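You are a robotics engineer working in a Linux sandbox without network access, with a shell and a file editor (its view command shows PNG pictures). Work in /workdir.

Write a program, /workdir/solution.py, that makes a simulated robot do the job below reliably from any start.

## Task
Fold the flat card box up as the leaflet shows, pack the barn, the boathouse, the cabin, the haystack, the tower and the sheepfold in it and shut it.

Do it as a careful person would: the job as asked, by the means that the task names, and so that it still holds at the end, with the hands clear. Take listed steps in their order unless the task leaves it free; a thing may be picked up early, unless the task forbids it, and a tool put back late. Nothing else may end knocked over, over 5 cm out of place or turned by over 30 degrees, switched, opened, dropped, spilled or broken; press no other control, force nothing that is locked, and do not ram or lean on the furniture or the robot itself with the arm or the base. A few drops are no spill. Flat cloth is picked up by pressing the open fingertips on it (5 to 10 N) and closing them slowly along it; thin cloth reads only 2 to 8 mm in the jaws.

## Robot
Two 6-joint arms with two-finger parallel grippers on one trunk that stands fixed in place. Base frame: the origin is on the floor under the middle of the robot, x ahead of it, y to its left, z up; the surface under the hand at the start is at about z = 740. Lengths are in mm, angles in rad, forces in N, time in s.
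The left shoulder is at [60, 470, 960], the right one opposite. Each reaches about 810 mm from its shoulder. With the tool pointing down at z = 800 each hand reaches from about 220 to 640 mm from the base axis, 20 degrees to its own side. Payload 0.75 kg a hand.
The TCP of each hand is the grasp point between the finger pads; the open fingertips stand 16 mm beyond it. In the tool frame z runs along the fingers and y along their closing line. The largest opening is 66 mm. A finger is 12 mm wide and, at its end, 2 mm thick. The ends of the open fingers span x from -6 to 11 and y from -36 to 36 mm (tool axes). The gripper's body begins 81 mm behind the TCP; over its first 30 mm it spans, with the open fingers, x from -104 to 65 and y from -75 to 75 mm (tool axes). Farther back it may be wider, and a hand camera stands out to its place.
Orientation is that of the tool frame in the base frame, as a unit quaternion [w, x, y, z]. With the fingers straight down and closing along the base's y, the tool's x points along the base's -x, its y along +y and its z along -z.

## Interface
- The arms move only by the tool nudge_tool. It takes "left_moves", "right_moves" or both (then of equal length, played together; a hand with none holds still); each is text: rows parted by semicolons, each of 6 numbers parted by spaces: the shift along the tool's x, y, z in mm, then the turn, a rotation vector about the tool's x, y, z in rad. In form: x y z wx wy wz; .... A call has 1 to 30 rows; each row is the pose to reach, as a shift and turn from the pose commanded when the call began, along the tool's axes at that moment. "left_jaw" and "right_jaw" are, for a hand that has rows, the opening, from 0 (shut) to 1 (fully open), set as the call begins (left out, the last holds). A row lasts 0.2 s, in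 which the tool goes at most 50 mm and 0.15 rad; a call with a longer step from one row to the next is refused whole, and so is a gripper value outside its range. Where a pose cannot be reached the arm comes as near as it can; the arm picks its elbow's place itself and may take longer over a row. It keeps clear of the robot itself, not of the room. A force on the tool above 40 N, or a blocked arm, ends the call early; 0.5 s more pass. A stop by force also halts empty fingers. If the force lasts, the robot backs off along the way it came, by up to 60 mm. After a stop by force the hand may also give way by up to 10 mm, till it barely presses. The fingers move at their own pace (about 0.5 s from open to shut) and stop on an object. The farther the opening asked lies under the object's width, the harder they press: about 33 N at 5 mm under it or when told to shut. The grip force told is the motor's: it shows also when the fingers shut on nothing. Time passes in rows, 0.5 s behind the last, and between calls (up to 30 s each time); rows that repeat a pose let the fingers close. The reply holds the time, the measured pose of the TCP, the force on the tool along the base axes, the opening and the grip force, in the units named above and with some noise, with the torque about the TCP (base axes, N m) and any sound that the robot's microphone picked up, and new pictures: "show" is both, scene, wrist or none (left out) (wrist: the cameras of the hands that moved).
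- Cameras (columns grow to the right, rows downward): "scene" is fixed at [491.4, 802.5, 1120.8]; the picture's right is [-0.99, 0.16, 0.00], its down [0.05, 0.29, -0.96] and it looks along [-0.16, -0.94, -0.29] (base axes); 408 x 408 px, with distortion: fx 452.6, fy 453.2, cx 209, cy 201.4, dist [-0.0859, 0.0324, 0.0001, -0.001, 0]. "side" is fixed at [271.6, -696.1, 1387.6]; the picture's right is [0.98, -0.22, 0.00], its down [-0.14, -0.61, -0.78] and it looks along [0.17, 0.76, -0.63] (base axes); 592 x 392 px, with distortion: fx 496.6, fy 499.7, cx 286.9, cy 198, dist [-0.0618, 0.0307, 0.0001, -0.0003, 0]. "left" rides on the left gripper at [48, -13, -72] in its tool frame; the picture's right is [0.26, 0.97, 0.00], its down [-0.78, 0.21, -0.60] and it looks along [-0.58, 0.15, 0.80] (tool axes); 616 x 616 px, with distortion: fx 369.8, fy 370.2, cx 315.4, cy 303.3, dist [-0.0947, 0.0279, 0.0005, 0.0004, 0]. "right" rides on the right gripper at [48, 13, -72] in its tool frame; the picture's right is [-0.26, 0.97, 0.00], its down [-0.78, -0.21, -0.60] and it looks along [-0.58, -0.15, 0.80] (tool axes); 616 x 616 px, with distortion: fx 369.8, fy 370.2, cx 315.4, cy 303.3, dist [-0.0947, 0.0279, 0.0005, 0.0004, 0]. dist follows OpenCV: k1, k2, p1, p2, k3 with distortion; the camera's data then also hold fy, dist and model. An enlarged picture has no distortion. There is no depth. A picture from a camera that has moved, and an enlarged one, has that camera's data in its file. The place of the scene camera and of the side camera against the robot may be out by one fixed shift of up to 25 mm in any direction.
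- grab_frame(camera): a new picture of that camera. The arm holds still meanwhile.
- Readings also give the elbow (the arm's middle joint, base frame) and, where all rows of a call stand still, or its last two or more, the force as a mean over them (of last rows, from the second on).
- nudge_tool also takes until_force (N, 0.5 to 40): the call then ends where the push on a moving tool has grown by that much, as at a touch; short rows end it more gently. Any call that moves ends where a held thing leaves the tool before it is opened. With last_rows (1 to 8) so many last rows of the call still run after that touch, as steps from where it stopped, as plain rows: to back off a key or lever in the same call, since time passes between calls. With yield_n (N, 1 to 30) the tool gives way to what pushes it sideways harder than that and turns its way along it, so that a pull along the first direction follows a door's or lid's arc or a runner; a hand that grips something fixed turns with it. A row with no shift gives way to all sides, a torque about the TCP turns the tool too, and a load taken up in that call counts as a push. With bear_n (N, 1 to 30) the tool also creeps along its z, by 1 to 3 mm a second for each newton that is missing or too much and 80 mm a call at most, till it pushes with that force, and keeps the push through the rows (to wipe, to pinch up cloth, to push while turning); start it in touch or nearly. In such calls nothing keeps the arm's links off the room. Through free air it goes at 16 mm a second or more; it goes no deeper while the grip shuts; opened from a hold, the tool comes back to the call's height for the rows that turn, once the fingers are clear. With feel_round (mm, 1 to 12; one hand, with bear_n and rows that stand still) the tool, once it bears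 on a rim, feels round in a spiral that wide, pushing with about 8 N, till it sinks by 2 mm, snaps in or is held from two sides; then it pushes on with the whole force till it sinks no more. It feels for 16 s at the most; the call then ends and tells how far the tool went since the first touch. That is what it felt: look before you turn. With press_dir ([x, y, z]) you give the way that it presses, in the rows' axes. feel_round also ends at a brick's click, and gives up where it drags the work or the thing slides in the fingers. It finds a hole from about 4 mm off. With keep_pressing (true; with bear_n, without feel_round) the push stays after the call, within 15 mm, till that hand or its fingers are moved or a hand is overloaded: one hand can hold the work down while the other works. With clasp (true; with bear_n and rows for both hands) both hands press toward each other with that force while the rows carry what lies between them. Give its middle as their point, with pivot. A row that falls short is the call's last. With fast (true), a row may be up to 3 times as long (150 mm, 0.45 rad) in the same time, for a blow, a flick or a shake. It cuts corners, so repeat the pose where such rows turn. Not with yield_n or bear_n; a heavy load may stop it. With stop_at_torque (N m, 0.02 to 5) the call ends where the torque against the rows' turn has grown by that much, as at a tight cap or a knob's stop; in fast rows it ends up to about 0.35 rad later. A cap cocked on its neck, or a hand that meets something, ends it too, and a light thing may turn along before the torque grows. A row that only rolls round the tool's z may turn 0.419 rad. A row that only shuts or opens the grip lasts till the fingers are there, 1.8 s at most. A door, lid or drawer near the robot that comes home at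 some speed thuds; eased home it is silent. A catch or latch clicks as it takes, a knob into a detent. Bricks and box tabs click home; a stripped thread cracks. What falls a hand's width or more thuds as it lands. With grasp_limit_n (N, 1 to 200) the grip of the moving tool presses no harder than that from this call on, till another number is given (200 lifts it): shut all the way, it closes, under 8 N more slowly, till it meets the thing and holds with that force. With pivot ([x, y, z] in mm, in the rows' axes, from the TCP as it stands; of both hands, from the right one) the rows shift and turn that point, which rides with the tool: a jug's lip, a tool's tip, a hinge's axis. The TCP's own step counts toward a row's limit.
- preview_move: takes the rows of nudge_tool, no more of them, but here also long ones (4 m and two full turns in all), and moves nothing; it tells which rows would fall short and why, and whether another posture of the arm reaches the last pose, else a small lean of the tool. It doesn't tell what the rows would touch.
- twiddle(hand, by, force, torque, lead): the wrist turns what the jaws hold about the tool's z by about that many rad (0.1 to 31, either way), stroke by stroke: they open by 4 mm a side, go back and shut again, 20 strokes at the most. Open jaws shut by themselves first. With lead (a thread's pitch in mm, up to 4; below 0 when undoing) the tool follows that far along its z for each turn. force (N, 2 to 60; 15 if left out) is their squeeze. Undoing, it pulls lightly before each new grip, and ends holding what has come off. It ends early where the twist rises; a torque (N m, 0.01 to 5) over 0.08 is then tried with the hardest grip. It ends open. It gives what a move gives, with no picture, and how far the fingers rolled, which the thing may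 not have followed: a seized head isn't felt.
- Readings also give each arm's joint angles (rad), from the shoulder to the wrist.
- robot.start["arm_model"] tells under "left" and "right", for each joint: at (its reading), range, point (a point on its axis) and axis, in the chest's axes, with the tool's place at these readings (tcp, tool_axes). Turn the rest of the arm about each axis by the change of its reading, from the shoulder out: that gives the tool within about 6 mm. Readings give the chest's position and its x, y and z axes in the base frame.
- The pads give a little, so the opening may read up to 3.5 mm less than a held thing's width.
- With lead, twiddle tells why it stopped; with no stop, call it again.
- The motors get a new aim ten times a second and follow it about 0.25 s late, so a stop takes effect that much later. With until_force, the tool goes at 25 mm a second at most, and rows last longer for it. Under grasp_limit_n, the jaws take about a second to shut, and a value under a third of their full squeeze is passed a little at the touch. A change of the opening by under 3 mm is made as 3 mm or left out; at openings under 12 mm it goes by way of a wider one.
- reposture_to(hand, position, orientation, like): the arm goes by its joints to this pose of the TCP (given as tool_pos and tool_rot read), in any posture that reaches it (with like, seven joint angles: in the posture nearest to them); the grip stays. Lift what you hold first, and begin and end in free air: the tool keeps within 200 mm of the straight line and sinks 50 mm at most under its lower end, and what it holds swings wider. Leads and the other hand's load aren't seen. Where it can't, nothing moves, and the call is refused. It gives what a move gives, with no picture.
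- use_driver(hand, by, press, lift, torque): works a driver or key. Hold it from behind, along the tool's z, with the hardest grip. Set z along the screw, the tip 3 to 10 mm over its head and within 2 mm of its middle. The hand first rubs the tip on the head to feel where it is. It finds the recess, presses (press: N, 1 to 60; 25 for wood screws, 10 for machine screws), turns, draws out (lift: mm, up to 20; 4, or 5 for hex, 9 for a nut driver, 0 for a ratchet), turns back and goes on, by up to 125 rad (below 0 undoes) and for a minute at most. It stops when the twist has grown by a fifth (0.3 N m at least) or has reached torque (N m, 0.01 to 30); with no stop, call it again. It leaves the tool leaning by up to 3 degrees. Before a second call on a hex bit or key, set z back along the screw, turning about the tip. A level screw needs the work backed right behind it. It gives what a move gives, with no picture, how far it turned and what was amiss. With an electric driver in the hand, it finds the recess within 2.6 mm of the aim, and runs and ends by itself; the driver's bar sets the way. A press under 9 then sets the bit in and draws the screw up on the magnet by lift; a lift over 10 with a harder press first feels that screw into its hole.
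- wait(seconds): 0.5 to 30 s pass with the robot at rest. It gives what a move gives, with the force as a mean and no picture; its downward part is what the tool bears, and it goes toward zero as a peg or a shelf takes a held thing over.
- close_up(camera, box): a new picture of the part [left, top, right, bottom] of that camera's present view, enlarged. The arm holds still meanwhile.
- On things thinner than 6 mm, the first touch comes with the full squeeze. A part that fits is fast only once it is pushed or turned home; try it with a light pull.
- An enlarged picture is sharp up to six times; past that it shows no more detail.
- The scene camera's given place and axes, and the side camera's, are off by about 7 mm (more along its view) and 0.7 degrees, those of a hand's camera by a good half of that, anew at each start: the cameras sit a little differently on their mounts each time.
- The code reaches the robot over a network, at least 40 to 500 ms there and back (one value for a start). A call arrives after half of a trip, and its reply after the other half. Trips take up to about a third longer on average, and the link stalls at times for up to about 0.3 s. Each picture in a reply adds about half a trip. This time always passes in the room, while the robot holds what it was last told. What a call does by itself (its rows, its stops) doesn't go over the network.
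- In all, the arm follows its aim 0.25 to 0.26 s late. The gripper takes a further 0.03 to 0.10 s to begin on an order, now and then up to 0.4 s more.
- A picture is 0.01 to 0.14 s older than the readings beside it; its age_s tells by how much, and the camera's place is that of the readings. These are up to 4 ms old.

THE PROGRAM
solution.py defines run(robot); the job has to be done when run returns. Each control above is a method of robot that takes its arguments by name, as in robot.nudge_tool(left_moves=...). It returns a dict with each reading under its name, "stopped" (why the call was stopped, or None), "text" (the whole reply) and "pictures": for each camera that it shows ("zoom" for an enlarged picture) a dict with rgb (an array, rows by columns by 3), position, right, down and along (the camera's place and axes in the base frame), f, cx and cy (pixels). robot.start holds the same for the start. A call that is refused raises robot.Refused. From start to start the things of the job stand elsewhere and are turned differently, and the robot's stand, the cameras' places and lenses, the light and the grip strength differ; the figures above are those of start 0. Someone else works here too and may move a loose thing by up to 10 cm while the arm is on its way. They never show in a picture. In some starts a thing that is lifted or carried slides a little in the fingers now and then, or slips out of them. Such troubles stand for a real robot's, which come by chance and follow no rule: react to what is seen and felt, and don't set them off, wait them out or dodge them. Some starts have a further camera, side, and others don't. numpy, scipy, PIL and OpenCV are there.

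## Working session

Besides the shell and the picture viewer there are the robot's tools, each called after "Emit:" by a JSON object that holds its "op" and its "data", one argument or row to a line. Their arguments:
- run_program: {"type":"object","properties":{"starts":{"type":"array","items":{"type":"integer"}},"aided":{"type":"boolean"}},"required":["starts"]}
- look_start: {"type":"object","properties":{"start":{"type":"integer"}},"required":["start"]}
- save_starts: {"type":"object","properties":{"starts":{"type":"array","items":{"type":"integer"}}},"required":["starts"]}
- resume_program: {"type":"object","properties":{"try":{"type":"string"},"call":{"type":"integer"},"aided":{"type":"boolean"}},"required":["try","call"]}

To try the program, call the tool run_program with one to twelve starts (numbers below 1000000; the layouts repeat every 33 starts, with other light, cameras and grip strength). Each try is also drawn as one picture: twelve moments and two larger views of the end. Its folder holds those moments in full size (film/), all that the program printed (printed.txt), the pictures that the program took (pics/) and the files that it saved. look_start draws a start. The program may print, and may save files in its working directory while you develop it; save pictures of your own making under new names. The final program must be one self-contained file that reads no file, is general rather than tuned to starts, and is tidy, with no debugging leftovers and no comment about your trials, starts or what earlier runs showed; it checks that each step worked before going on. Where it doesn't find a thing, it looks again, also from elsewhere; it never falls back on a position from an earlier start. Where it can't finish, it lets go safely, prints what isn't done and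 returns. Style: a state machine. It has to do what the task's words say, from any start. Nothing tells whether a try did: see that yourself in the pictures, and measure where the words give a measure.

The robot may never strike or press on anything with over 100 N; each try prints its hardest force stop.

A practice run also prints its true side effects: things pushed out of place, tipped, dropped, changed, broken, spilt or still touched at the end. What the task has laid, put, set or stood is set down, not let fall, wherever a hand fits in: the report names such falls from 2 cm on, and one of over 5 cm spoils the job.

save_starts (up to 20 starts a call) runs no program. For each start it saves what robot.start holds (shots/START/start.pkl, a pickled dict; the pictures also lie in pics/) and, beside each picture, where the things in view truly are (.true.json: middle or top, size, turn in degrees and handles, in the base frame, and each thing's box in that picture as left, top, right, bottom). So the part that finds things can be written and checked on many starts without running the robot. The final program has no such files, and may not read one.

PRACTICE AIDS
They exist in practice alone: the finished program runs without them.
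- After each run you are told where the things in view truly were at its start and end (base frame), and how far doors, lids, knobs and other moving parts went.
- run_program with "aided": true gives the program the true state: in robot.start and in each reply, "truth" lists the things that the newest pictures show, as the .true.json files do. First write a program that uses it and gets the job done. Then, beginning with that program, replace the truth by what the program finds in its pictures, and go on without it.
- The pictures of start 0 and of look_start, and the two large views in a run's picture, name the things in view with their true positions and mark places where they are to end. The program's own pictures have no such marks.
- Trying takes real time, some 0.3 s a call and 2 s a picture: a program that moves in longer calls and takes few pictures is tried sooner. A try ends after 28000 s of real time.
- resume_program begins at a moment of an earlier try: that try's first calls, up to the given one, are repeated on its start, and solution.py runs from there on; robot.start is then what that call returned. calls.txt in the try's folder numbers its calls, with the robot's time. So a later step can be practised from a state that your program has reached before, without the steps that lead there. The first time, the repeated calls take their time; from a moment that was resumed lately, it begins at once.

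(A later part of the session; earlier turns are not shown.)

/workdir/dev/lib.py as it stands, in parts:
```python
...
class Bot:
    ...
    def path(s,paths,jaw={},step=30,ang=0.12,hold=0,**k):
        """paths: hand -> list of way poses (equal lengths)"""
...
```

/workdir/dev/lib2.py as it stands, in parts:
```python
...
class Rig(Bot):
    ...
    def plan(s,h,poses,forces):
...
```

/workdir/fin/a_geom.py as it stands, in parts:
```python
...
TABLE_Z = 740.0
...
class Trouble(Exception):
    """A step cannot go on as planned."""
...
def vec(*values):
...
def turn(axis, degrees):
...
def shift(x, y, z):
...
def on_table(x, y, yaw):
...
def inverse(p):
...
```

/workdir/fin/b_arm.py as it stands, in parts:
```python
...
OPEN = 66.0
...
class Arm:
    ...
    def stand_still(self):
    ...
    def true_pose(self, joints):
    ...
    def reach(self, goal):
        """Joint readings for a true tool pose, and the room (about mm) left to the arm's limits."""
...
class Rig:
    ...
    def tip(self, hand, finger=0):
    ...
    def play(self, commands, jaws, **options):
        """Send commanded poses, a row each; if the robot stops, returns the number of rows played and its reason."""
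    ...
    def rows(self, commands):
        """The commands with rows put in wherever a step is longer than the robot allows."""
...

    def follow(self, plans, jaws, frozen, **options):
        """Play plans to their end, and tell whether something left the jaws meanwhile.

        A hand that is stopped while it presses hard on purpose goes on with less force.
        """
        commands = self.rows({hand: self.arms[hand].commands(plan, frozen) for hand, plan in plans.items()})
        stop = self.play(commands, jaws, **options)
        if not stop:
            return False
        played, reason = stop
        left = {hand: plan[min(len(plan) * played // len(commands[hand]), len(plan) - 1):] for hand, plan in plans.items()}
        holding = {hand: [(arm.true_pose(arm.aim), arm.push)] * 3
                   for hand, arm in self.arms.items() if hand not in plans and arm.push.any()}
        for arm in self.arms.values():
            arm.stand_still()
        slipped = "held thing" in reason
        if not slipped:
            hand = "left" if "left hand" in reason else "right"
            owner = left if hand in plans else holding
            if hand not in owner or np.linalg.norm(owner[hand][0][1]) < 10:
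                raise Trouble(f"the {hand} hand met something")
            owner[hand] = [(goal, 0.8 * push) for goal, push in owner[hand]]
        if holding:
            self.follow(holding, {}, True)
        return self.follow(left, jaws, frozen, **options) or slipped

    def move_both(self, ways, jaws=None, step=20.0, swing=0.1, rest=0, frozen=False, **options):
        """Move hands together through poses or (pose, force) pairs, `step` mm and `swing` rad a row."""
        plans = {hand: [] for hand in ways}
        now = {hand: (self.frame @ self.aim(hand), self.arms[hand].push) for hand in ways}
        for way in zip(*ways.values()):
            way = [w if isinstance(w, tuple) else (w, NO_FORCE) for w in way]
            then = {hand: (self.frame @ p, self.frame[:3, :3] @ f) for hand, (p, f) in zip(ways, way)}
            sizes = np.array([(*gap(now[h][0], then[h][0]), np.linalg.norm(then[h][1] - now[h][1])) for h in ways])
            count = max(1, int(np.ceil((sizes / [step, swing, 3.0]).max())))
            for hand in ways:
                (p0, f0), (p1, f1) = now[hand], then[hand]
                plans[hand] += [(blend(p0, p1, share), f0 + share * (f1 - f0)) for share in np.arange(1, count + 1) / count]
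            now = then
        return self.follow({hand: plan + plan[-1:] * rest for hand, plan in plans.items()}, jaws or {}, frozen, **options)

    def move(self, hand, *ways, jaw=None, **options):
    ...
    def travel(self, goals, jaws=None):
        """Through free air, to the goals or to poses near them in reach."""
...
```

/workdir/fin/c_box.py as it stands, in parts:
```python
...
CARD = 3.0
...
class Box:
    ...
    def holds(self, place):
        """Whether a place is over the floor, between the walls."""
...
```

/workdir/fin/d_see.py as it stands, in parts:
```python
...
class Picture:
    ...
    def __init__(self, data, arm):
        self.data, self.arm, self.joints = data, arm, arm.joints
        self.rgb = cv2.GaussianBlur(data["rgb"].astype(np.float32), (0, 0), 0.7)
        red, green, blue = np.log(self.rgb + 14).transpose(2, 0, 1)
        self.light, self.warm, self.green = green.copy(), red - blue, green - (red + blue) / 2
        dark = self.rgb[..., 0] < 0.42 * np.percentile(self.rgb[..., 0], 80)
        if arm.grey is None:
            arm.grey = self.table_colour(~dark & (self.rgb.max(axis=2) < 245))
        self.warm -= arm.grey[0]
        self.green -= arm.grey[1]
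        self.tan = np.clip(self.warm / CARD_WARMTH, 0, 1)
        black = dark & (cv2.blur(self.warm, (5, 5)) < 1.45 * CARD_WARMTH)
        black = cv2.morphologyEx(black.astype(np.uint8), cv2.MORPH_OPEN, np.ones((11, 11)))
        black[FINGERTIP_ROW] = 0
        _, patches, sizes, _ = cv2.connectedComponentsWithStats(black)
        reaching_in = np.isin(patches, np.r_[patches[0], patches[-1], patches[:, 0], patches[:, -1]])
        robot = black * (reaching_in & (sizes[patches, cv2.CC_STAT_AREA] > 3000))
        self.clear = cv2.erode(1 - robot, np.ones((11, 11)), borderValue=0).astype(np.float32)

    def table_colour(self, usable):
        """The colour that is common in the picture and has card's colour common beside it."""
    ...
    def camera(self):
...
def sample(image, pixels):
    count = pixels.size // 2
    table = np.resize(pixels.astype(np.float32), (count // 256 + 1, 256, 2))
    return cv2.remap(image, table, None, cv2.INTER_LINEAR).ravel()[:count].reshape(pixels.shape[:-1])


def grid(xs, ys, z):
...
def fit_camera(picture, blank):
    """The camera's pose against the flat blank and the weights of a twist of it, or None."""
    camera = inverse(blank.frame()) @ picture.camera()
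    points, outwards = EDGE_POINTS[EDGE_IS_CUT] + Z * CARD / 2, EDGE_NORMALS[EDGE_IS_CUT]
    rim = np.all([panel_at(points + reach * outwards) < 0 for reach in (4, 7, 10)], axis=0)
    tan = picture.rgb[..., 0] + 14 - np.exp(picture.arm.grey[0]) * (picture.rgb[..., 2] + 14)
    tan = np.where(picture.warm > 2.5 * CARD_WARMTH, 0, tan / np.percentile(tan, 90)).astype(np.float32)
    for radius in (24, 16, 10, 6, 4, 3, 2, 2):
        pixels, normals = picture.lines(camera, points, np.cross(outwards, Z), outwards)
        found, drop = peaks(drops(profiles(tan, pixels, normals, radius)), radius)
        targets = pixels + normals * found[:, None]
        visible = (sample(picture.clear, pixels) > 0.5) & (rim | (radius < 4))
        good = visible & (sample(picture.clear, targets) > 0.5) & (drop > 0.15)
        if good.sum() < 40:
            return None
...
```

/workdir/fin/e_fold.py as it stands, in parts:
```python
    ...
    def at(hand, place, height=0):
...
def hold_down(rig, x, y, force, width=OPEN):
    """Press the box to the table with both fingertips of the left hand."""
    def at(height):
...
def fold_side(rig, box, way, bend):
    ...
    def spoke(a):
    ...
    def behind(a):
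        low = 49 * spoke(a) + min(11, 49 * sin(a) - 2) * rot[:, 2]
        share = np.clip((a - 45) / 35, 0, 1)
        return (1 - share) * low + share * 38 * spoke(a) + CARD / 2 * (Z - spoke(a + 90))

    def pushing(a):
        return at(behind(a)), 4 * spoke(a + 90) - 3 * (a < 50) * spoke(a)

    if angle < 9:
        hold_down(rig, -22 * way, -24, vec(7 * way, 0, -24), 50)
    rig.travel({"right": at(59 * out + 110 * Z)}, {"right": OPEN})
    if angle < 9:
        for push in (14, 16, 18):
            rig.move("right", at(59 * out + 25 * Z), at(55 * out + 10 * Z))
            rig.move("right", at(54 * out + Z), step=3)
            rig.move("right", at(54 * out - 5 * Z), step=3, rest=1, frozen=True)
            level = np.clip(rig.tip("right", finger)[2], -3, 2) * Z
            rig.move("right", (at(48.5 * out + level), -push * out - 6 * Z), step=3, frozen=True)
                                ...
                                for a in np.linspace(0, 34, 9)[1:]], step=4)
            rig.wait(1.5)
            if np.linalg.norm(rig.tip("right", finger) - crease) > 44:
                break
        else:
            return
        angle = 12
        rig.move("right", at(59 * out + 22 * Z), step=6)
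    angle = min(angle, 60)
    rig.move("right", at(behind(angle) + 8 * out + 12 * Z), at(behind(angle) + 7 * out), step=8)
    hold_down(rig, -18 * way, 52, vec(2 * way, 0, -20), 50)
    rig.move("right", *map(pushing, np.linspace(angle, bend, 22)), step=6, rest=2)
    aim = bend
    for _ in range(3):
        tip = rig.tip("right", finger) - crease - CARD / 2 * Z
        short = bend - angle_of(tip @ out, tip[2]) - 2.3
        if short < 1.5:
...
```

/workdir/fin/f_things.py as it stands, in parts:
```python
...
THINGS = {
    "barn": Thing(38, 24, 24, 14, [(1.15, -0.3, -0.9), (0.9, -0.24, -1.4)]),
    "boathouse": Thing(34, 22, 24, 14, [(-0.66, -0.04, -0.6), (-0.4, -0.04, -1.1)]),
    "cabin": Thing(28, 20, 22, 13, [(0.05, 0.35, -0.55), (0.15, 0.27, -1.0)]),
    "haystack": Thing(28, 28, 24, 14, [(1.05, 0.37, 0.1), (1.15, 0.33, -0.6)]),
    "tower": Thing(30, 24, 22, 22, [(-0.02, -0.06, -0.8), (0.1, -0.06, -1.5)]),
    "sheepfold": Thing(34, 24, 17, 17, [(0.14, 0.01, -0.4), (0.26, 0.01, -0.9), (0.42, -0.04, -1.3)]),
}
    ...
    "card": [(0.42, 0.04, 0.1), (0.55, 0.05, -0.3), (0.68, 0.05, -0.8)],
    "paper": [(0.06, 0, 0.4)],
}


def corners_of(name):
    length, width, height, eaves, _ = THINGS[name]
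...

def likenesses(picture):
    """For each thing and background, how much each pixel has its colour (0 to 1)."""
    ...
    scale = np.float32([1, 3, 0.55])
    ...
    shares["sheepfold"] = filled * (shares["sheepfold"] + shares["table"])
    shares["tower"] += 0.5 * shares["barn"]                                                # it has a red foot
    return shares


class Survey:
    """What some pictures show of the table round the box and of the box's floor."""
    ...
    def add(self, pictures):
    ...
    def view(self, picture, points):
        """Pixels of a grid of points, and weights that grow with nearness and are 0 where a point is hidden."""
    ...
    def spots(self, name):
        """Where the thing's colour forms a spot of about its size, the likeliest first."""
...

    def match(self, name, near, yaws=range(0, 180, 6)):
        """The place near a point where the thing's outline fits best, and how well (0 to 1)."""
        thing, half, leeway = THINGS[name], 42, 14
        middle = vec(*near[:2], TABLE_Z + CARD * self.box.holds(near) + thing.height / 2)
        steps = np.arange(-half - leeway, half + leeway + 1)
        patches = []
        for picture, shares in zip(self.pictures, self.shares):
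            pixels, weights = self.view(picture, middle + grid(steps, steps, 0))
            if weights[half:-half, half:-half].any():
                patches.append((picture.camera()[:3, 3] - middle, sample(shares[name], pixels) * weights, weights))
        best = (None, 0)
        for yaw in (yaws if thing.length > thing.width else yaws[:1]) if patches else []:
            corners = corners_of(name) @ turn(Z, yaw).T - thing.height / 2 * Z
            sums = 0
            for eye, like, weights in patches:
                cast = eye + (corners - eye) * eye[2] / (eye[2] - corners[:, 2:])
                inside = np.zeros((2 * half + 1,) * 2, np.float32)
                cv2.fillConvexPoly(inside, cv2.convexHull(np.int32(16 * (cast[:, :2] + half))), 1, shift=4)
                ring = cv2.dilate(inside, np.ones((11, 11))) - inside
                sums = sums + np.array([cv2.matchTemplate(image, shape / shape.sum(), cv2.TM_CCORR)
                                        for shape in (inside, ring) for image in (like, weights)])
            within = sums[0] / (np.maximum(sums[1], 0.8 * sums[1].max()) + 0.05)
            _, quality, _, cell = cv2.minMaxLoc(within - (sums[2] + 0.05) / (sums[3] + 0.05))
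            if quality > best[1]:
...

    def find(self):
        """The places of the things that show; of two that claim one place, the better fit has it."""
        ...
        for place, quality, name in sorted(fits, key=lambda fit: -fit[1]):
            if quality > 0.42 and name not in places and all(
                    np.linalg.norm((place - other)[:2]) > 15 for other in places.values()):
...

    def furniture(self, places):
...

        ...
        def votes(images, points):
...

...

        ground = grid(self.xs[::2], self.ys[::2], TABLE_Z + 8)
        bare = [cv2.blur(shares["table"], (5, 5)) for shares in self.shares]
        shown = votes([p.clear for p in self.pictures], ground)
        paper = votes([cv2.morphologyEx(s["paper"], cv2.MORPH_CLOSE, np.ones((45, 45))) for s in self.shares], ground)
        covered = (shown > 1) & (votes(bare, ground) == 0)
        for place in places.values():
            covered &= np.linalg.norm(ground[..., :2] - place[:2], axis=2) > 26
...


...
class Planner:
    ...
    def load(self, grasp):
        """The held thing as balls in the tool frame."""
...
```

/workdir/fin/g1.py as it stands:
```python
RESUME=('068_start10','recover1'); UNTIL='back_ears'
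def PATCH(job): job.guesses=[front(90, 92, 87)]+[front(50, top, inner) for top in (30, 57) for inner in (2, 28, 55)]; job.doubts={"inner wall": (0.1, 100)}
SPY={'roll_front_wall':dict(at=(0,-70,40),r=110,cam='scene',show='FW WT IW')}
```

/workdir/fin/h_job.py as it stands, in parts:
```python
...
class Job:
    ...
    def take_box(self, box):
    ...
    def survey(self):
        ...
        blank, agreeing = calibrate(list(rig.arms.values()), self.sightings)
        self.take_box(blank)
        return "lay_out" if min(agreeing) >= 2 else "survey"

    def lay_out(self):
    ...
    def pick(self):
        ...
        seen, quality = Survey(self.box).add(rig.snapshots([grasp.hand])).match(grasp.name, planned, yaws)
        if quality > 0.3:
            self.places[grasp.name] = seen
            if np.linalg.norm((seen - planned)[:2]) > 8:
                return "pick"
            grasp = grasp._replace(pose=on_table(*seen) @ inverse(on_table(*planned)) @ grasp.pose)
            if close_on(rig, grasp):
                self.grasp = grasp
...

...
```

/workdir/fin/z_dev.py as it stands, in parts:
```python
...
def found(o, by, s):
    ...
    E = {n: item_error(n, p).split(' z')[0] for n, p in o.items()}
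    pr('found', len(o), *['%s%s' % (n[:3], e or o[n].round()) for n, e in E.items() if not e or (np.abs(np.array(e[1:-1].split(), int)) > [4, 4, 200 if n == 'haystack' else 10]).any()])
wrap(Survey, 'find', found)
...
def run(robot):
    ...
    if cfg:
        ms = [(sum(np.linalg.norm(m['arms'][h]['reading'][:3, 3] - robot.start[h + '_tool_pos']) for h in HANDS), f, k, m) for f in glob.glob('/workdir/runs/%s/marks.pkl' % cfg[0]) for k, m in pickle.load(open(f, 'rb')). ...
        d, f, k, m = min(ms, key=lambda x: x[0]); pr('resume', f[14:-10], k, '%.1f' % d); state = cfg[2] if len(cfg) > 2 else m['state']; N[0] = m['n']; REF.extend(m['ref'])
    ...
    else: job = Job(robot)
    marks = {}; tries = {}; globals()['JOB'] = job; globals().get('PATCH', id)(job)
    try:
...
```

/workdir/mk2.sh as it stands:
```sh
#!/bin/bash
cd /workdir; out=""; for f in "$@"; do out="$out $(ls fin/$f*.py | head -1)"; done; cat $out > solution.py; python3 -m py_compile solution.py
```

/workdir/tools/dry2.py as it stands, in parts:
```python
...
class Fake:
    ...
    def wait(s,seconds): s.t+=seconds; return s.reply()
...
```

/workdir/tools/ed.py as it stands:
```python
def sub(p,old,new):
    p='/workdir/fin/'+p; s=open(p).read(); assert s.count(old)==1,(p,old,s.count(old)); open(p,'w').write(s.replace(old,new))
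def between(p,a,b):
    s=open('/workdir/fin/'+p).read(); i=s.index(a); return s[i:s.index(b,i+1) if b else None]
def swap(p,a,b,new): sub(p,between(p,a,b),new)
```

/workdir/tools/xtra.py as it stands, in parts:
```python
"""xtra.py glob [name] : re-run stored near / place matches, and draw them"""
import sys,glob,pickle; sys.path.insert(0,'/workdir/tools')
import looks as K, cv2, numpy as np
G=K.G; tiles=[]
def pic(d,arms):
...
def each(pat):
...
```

View /workdir/v/a.png

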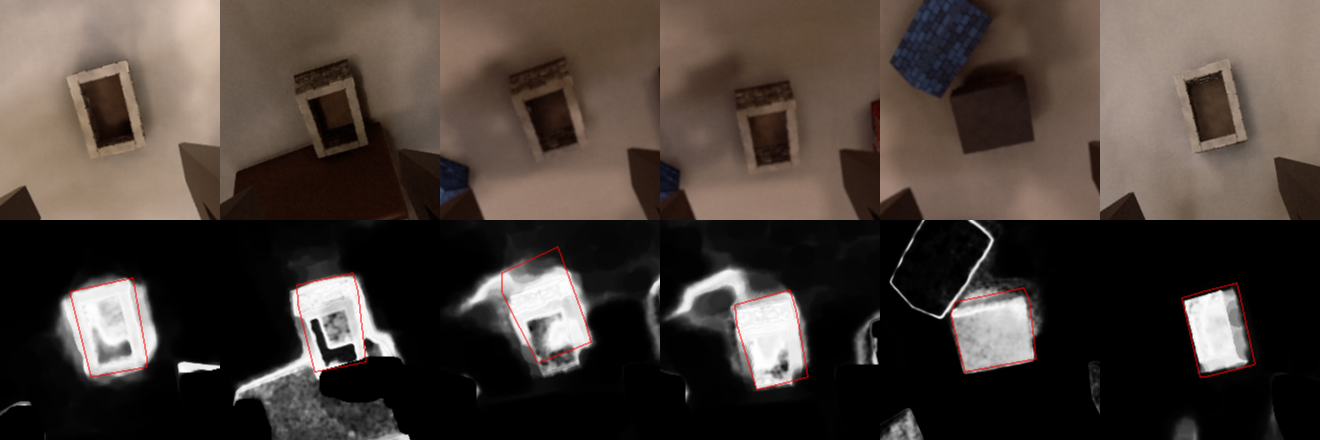

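```bash
cd /workdir && cp -r fin fin_bak9 && cat > tools/xev.py <<'E'
"""xev.py glob : score stored pick/place/find cases with the present code"""
import sys; sys.path.insert(0,'/workdir/tools')
from xtra import *
import pickle
for run,e,arms in each(sys.argv[1]):
    if len(sys.argv)>2 and e['by'] not in sys.argv[2]: continue
    ref=next(iter(m['ref'] for m in pickle.load(open('/workdir/runs/%s/marks.pkl'%run,'rb')).values() if m['state']=='search'))[0]
    def err(n,pl):
        t=e['truth'][n]; d=pl-[*t['centre'][:2],t['yaw']]-ref*[1,1,0]; d[2]=(d[2]+90)%180-90 if n!='haystack' else 0; return d.round().astype(int)
    S=G['Survey'](G['Box'](*e['box'])).add([pic(d,arms) for d in e['pics']])
    if e['by']=='find':
        F=S.find(); print(run[4:],'find',len(F),*['%s%.2f%s'%(n[:3],S.match(n,p)[1],err(n,p)) for n,p in F.items()], '| 2nd sheep', ['%.2f'%S.match('sheepfold',s)[1] for s in S.spots('sheepfold')])
    else:
        pl,q=S.match(e['name'],e['near'],*e['yaws']); print(run[4:],e['by'],e['name'],'q%.2f'%q,err(e['name'],pl))
E
python3 tools/xev.py '070*'
cd tools && python3 - <<'E'
from ed import *
# memory
swap('d_see.py','        self.rgb = cv2.Gauss','        self.warm -= arm','''        rgb = cv2.GaussianBlur(data["rgb"].astype(np.float32), (0, 0), 0.7)
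        red, green, blue = np.log(rgb + 14).transpose(2, 0, 1)
        self.light, self.warm, self.green = green.copy(), red - blue, green - (red + blue) / 2
        dark = rgb[..., 0] < 0.42 * np.percentile(rgb[..., 0], 80)
        if arm.grey is None:
            arm.grey = self.table_colour(~dark & (rgb.max(axis=2) < 245))
''')
sub('d_see.py','    tan = picture.rgb[..., 0] + 14 - np.exp(picture.arm.grey[0]) * (picture.rgb[..., 2] + 14)\n','    tan = np.exp(picture.light - picture.green) * np.sinh(picture.warm / 2)\n')
sub('d_see.py','cv2.remap(image, table,','cv2.remap(np.asarray(image, np.float32), table,')
sub('f_things.py','''    shares["tower"] += 0.5 * shares["barn"]                                                # it has a red foot
    return shares''','''    shares["tower"] += 0.5 * shares["barn"]                                                # it has a red foot
    shares["table"] = cv2.blur(shares["table"], (5, 5))
    shares["paper"] = cv2.morphologyEx(shares["paper"], cv2.MORPH_CLOSE, np.ones((45, 45)))
    shares["pale"] = np.clip(0.5 + 2 * (picture.light - cv2.GaussianBlur(picture.light, (0, 0), 12)), 0, 1)
    return {name: share.astype(np.float16) for name, share in shares.items()}''')
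sub('f_things.py','''        bare = [cv2.blur(shares["table"], (5, 5)) for shares in self.shares]
        shown = votes([p.clear for p in self.pictures], ground)
        paper = votes([cv2.morphologyEx(s["paper"], cv2.MORPH_CLOSE, np.ones((45, 45))) for s in self.shares], ground)
        covered = (shown > 1) & (votes(bare, ground) == 0)
''','''        shown = votes([p.clear for p in self.pictures], ground)
        bare, paper = (votes([shares[name] for shares in self.shares], ground) for name in ("table", "paper"))
        covered = (shown > 1) & (bare == 0)
''')
swap('f_things.py','    def match(self','    def find(self','''    def match(self, name, near, yaws=range(0, 180, 6)):
        """The place near a point where the thing's looks fit best, and how well (0 to 1)."""
        thing, leeway = THINGS[name], 14
        middle = vec(*near[:2], TABLE_Z + CARD * self.box.holds(near) + thing.height / 2)
        steps = np.arange(-PATCH - leeway, PATCH + leeway + 1)
        patches = []
        for picture, shares in zip(self.pictures, self.shares):
            pixels, weights = self.view(picture, middle + grid(steps, steps, 0))
            if weights[PATCH:-PATCH, PATCH:-PATCH].any():
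                likes = [sample(shares[cue], pixels) * weights for cue in (name, "pale")]
                patches.append((picture.camera()[:3, 3] - middle, likes, weights))
        best = (None, 0)
        for yaw in (yaws if thing.length > thing.width else yaws[:1]) if patches else []:
            sums = sum(np.array([[cv2.matchTemplate(image, shape / shape.sum(), cv2.TM_CCORR)
                                  for shape in shapes for image in (like, weights)]
                                 for like, shapes in zip(likes, templates(name, yaw, eye))]) for eye, likes, weights in patches)
            within = sums[:, 0] / (np.maximum(sums[:, 1], 0.8 * sums[:, 1].max()) + 0.05)
            _, quality, _, cell = cv2.minMaxLoc(np.mean(within - (sums[:, 2] + 0.05) / (sums[:, 3] + 0.05), axis=0))
            if quality > best[1]:
                best = vec(*(middle[:2] + cell - leeway), yaw), quality
        return best

''')
sub('f_things.py','def likenesses(picture):','''def templates(name, yaw, eye):
    """Masks of where a thing's colour shows and where not, on the plane through its middle, as seen from an eye.

    For the sheepfold, masks of its pale rim and of its dark hollow follow.
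    """
    def mask(corners):
        corners = corners @ turn(Z, yaw).T - THINGS[name].height / 2 * Z
        cast = eye + (corners - eye) * eye[2] / (eye[2] - corners[:, 2:])
        hull = cv2.convexHull(np.int32(16 * (cast[:, :2] + PATCH)))
        return cv2.fillConvexPoly(np.zeros((2 * PATCH + 1,) * 2, np.float32), hull, 1, shift=4)

    corners = corners_of(name)
    inside = mask(corners)
    pairs = [(inside, cv2.dilate(inside, np.ones((11, 11))) - inside)]
    if name == "sheepfold":
        top = corners[corners[:, 2] > 0]
        hollow = mask(top - FOLD_WALL * np.sign(top) * (1, 1, 0))
        pairs.append((mask(top) - hollow, hollow))
    return pairs


def likenesses(picture):''')
sub('f_things.py','''    "paper": [(0.06, 0, 0.4)],
}
''','''    "paper": [(0.06, 0, 0.4)],
}
FOLD_WALL = 4
PATCH = 42          # half the side of the patch of table in which a thing is matched
''')
E
cd .. && sed -i "s/globals().get('PATCH', id)/globals().get('HOOK', id)/" fin/z_dev.py && echo ---- && python3 tools/xev.py '070*'
```

```text
start10 find 6 cab0.77[ 1 -1 -3] hay0.75[0 1 0] bar0.71[2 0 5] she0.71[-1  0  2] boa0.70[-1 -2 -3] tow0.46[-1  0 -3] | 2nd sheep ['0.71', '0.27', '0.30', '0.07', '0.08']
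start10 pick sheepfold q0.50 [-1 -1 -2]
start10 find 6 hay0.85[0 0 0] bar0.80[1 0 2] cab0.80[0 0 1] she0.72[1 0 2] boa0.69[-1 -2 -3] tow0.59[ 0  0 -3] | 2nd sheep ['0.72', '0.27', '0.31', '0.10', '0.07']
start10 place tower q0.53 [ 0 -1 10]
start31 find 6 cab0.77[0 0 4] bar0.76[ 1  1 -3] boa0.73[0 0 3] hay0.73[1 0 0] tow0.65[0 0 2] she0.48[-1  2 -2] | 2nd sheep ['0.46', '0.27', '0.25', '0.07', '0.30']
start31 pick sheepfold q0.33 [ 1  3 -6]
start31 place tower q0.55 [ -1   0 -12]
start4 find 6 cab0.76[2 1 2] bar0.75[-1  3  2] hay0.72[-2  3  0] boa0.68[ 1  3 -2] tow0.66[2 3 4] she0.61[-1  3 -2] | 2nd sheep ['0.61', '0.25', '0.30', '0.26', '0.23']
start4 pick sheepfold q0.43 [-10   4   6]
start4 pick sheepfold q0.56 [-3  5  6]
start4 pick tower q0.54 [2 1 0]
start4 place tower q0.56 [ 0  1 14]
start4 find 6 boa0.79[0 0 1] hay0.76[-2  3  0] cab0.75[0 1 0] bar0.74[0 3 2] she0.73[0 0 1] tow0.58[ 0  2 -4] | 2nd sheep ['0.73', '0.26', '0.24', '0.26', '0.17']
start5 find 6 bar0.75[ 3 -2  3] boa0.74[ 1 -1  2] hay0.70[-1 -1  0] cab0.70[ 0 -1  2] she0.66[-1 -2 -1] tow0.52[ 1 -1  5] | 2nd sheep ['0.66', '0.31', '0.27', '0.28', '0.29']
start5 pick sheepfold q0.61 [ 3 -4 -1]
start5 place tower q0.62 [  0   2 -12]
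----
start10 find 6 cab0.77[ 1 -1 -3] hay0.75[0 1 0] bar0.71[2 0 5] she0.70[0 0 2] boa0.70[-1 -2 -3] tow0.46[-1  0 -3] | 2nd sheep ['0.70', '0.21', '0.17', '0.11', '0.12']
start10 pick sheepfold q0.57 [-1  1 -2]
start10 find 6 hay0.85[0 0 0] bar0.80[1 0 2] cab0.80[0 0 1] she0.73[0 0 2] boa0.69[-1 -2 -3] tow0.59[ 0  0 -3] | 2nd sheep ['0.73', '0.22', '0.17', '0.09', '0.10']
start10 place tower q0.53 [ 0 -1 10]
start31 find 6 cab0.77[0 0 4] bar0.76[ 1  1 -3] boa0.73[0 0 3] hay0.73[1 0 0] tow0.65[0 0 2] she0.57[ 0  1 -2] | 2nd sheep ['0.51', '0.17', '0.19', '0.05', '0.23']
start31 pick sheepfold q0.35 [-1  1 -2]
start31 place tower q0.55 [ -1   0 -12]
start4 find 6 cab0.76[2 1 2] bar0.75[-1  3  2] hay0.72[-2  3  0] boa0.68[ 1  3 -2] tow0.66[2 3 4] she0.66[ 0  2 -2] | 2nd sheep ['0.66', '0.15', '0.12', '0.13', '0.18']
start4 pick sheepfold q0.47 [1 3 2]
start4 pick sheepfold q0.55 [ 1  3 -2]
start4 pick tower q0.54 [2 1 0]
start4 place tower q0.56 [ 0  1 14]
start4 find 6 boa0.79[0 0 1] hay0.76[-2  3  0] cab0.75[0 1 0] bar0.74[0 3 2] she0.73[0 0 1] tow0.58[ 0  2 -4] | 2nd sheep ['0.72', '0.13', '0.22', '0.13', '0.10']
start5 find 6 bar0.75[ 3 -2  3] boa0.74[ 1 -1  2] hay0.70[-1 -1  0] cab0.70[ 0 -1  2] she0.69[ 0 -2 -1] tow0.52[ 1 -1  5] | 2nd sheep ['0.69', '0.18', '0.13', '0.16', '0.08']
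start5 pick sheepfold q0.57 [ 0 -1 -1]
start5 place tower q0.62 [  0   2 -12]
```

```bash
cd /workdir && sed -i "s/'| 2nd sheep', \['%.2f'%S.match('sheepfold',s)\[1\] for s in S.spots('sheepfold')\])/'| 2nd', *['%.2f'%max([0]+[q for pl,q in (S.match(n,s) for s in S.spots(n)) if pl is not None and min(np.linalg.norm((pl-o)[:2]) for o in F.values())>15]) for n in G['THINGS']])/" tools/xev.py && python3 tools/xev.py '070*' find | sed 's/find.*|//'; grep -n "leeway\|def within_reach" fin/*.py | head
```

```text
start10  2nd 0.15 0.00 0.10 0.07 0.05 0.21
start10  2nd 0.15 0.00 0.11 0.08 0.05 0.22
start31  2nd 0.19 0.00 0.12 0.00 0.06 0.23
start4  2nd 0.18 0.00 0.10 0.00 0.04 0.18
start4  2nd 0.18 0.00 0.11 0.00 0.05 0.22
start5  2nd 0.16 0.29 0.31 0.07 0.11 0.18
fin/b_arm.py:238:    def within_reach(self, hand, goal):
fin/f_things.py:112:        thing, leeway = THINGS[name], 14
fin/f_things.py:114:        steps = np.arange(-PATCH - leeway, PATCH + leeway + 1)
fin/f_things.py:129:                best = vec(*(middle[:2] + cell - leeway), yaw), quality
fin/h_job.py:107:    def move_to(self, station, leeway=(10, 15, 5)):
fin/h_job.py:111:            if np.all(np.abs(self.box.place - goal) < leeway):
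```

```bash
cd /workdir/tools && python3 - <<'E'
from ed import *
sub('f_things.py','quality > 0.42','quality > 0.36')
sub('h_job.py','''        if quality > 0.3:
            self.places[grasp.name] = seen
            if np.linalg.norm((seen - planned)[:2]) > 8:
                return "pick"
            grasp = grasp._replace(pose=on_table(*seen) @ inverse(on_table(*planned)) @ grasp.pose)
''','''        if quality > 0.22:
            self.places[grasp.name] = seen
            grasp = grasp._replace(pose=on_table(*seen) @ inverse(on_table(*planned)) @ grasp.pose)
            room = min(rig.arms[grasp.hand].reach(grasp.pose @ shift(0, 0, -back))[1] for back in (0, 20))
            if np.linalg.norm((seen - planned)[:2]) > 8 or room < 0:
                return "pick"
''')
sub('h_job.py','''        self.take_box(blank)
        return "sides"''','''        self.take_box(blank)
        self.sightings = []
        return "sides"''')
swap('e_fold.py','''    if angle < 9:
        hold_down(rig, -22''','''    angle = min(angle, 60)''','''    if angle < 18:
        hold_down(rig, -22 * way, -24, vec(7 * way, 0, -24), 50)
    rig.travel({"right": at(59 * out + 110 * Z)}, {"right": OPEN})
    if angle < 18:
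        for push in (14, 16, 18):
            rig.move("right", at(59 * out + 25 * Z), at(55 * out + 10 * Z))
            rig.move("right", at(54 * out + Z), step=3)
            rig.move("right", at(54 * out - 5 * Z), step=3, rest=1, frozen=True, feeling=True)
            level = np.clip(rig.tip("right", finger)[2], -3, 2) * Z
            rig.move("right", (at(48.5 * out + level), -push * out - 6 * Z), step=3, frozen=True)
            rig.move("right", *[(at(48.5 * spoke(a) + level), min(3, 0.2 * a) * spoke(a + 90) - push * spoke(a))
                                for a in np.linspace(0, 34, 9)[1:]], step=4)
            rig.wait(1.5)
            if np.linalg.norm(rig.tip("right", finger) - crease) > 44:
                break
        angle = 12
        rig.move("right", at(59 * out + 22 * Z), step=6)
''')
swap('b_arm.py','    def follow(self','    def move_both','''    def follow(self, plans, jaws, frozen, feeling=False, **options):
        """Play plans to their end, and tell whether something left the jaws meanwhile.

        A hand that is stopped while it presses hard on purpose goes on with less force; one that feels its way stays there.
        """
        commands = self.rows({hand: self.arms[hand].commands(plan, frozen) for hand, plan in plans.items()})
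        stop = self.play(commands, jaws, **options)
        if not stop:
            return False
        played, reason = stop
        left = {hand: plan[min(len(plan) * played // len(commands[hand]), len(plan) - 1):] for hand, plan in plans.items()}
        holding = {hand: [(arm.true_pose(arm.aim), arm.push)] * 3
                   for hand, arm in self.arms.items() if hand not in plans and arm.push.any()}
        for arm in self.arms.values():
            arm.stand_still()
        slipped = "held thing" in reason
        hand = "left" if "left hand" in reason else "right"
        felt = feeling and hand in plans
        if not slipped and not felt:
            owner = left if hand in plans else holding
            if hand not in owner or np.linalg.norm(owner[hand][0][1]) < 10:
                raise Trouble(f"the {hand} hand met something")
            owner[hand] = [(goal, 0.8 * push) for goal, push in owner[hand]]
        if holding:
            self.follow(holding, {}, True)
        return not felt and self.follow(left, jaws, frozen, feeling, **options) or slipped

''')
E
cd .. && : > fin/g1.py && cat tools/dry2.py | head -50
```

```text
"""dry run with a perfect fake robot: reach and clearances per state.  dry2.py start [x y yaw]"""
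import sys,pickle,os; sys.path.insert(0,'/workdir/tools'); os.chdir('/tmp')
import numpy as np, clear
from scipy.spatial.transform import Rotation as Ro
class Fake:
    class Refused(Exception): pass
    def __init__(s): s.worst={}; s.t=0; s.quiet=False; s.all={}
    def init(s,n):
        s.start=pickle.load(open('/workdir/shots/%d/start.pkl'%n,'rb')); s.A={h:G['Arm'](h,s.start) for h in('left','right')}; s.P={h:a.reading for h,a in s.A.items()}; s.w={h:66 for h in s.A}; s.t=0; s.n=n
    def reply(s,text=''):
        r=dict(text=text,stopped=None,time=s.t,pictures=s.start['pictures'])
        for h,P in s.P.items():
            q=Ro.from_matrix(P[:3,:3]).as_quat(); r.update({h+'_tool_pos':P[:3,3],h+'_tool_rot':q[[3,0,1,2]],h+'_gripper_width':s.w[h],h+'_ft_force':[0,0,0],h+'_gripper_force':0})
        return r
    def note(s,k,v):
        if v<s.worst.get(k,(999,))[0]:
            f=sys._getframe(2)
            while f.f_code.co_name in('nudge_tool','call','_c','play','follow','move_both','move','travel','rise','_m'): f=f.f_back
            s.worst[k]=(v,f.f_lineno)
    def nudge_tool(s,**k):
        P0=dict(s.P); R={h:[np.array(r.split(),float) for r in k[h+'_moves'].split(';')] for h in s.P if h+'_moves' in k}; n=len(next(iter(R.values()))); s.t+=0.2*n+0.7
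        for h in R:
            if h+'_jaw' in k: s.w[h]=66*k[h+'_jaw']
        for i in range(n):
            for h in R:
                P=P0[h]@G['pose'](G['rotation'](R[h][i][3:]),R[h][i][:3]); d,a=G['gap'](P,s.P[h]); assert d<50 and a<0.15
                s.note('-jump',-np.degrees(np.abs(s.A[h].solve(P)[0]-s.A[h].solve(s.P[h])[0]).max())); s.P[h]=P
            if i%2 and i<n-1: continue
            X={}
            for h,a in s.A.items():
                q,room=a.reach(s.P[h]); X[h]=Y=clear.hand(s.P[h],s.w[h],a.chain(q)[2])
                if h in R:
                    z=Y[(Y[:,0]>405)&(Y[:,1]<-235),2]
                    for kk,v in(('plate',clear.plate(Y)),('table',Y[clear.NF:,2].min()-740),('room',room),('q5',np.degrees(q[4])),('street',z.min()-740 if len(z) else 999)): s.note(kk,v)
            s.note('hands',clear.between(X['left'],X['right']))
        return s.reply('click' if k.get('grasp_limit_n')==3 else '')
    def wait(s,seconds): s.t+=seconds; return s.reply()
    def show(s,tag):
        if not s.quiet: print('%-11s t%4.0f'%(tag,s.t),' '.join('%s %.0f@%d'%(k,*v) for k,v in sorted(s.worst.items())))
        for k,v in s.worst.items(): s.all[tag,k]=min(s.all.get((tag,k),(999,)),v+(s.n,))
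        s.worst={}
F=Fake(); G={'DRY':F,'UNTIL':'search'}; exec(open('/workdir/solution.py').read(),G); LAY=pickle.load(open('/workdir/tools/lay.pkl','rb'))
G['pr']=lambda *a:print(*a) if 'Traceback' in str(a[0]) or 'Error' in str(a[0]) or 'Trouble' in str(a[0]) else 0
def go(n,off=(0,0,0)):
    F.init(n); b=LAY[n]['flat card box']; Box=G['Box']
    def cur(): return Box([*b['centre'][:2],b['yaw']]) if G['STATE'][0]=='survey' else Box(G['JOB'].box.place+[0,0,off[2]])
    G.update(search_box=lambda *a:cur(),sight_blank=lambda p,b:p,calibrate=lambda a,s:(cur(),[9,9]),Picture=lambda *a:0)
    G['locate_box']=lambda p,e,d:Box(e[0].place+(off if G['STATE'][0]=='sides' and e[0]['right side'] else 0),e[0].angles)
    G['run'](F)
if __name__=='__main__':
```

```bash
cd /workdir && ./mk2.sh a_ b_ c_ d_ e_ f_ h_ z_ && python3 tools/dry2.py 19 | cut -c1-150 | tail -16
(setsid nohup bash -c 'while true; do echo $(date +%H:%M) $(free -m | sed -n 2p | awk "{print \$3}") $(ps -eo rss,comm --sort=-rss | sed -n 2,9p | awk "{printf \"%d \", \$1/1024}"); sleep 120; done' > /tmp/mem.log 2>&1 &)
```

```text
front_ears  t 366 -jump -11@875 hands 15@961 plate 14@956 q5 28@1668 room 59@956 street 127@961 table 5@1668
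front_ears  t 366 
front_wall  t 412 -jump -14@990 hands 10@1000 plate 35@990 q5 26@998 room 58@989 street 78@994 table -0@1668
front_wall  t 412 
roll_over   t 467 -jump -11@875 hands 46@1030 plate 107@1668 q5 28@1668 room 86@1030 street 67@1022 table 6@1668
roll_over   t 467 
back_ears   t 502 -jump -9@1077 hands 17@1081 plate 126@1054 q5 39@1079 room 50@1077 table 64@1078
back_ears   t 531 -jump -9@410 hands 13@1079 plate 17@1078 q5 24@1079 room 97@1081 table 66@1078
back_ears   t 531 
back_wall   t 563 -jump -10@410 hands 42@1113 plate 129@1109 q5 43@1108 room 95@1109 table 35@1108
back_wall   t 563 
wings       t 609 -jump -11@1146 hands 90@1146 plate 162@1134 q5 44@1146 room 87@1146 table 40@1142
wings       t 655 -jump -17@1142 hands 89@1146 plate 47@1142 q5 31@1142 room 96@1141 table 71@1142
wings       t 655 
flap        t 680 -jump -8@1162 hands 82@1162 plate 143@1162 q5 45@1162 room 57@1162 table 102@1162
flap        t 685 -jump -6@1066 hands 131@1066 plate 121@1065 q5 52@1064 room 91@1065 table 63@1065
```

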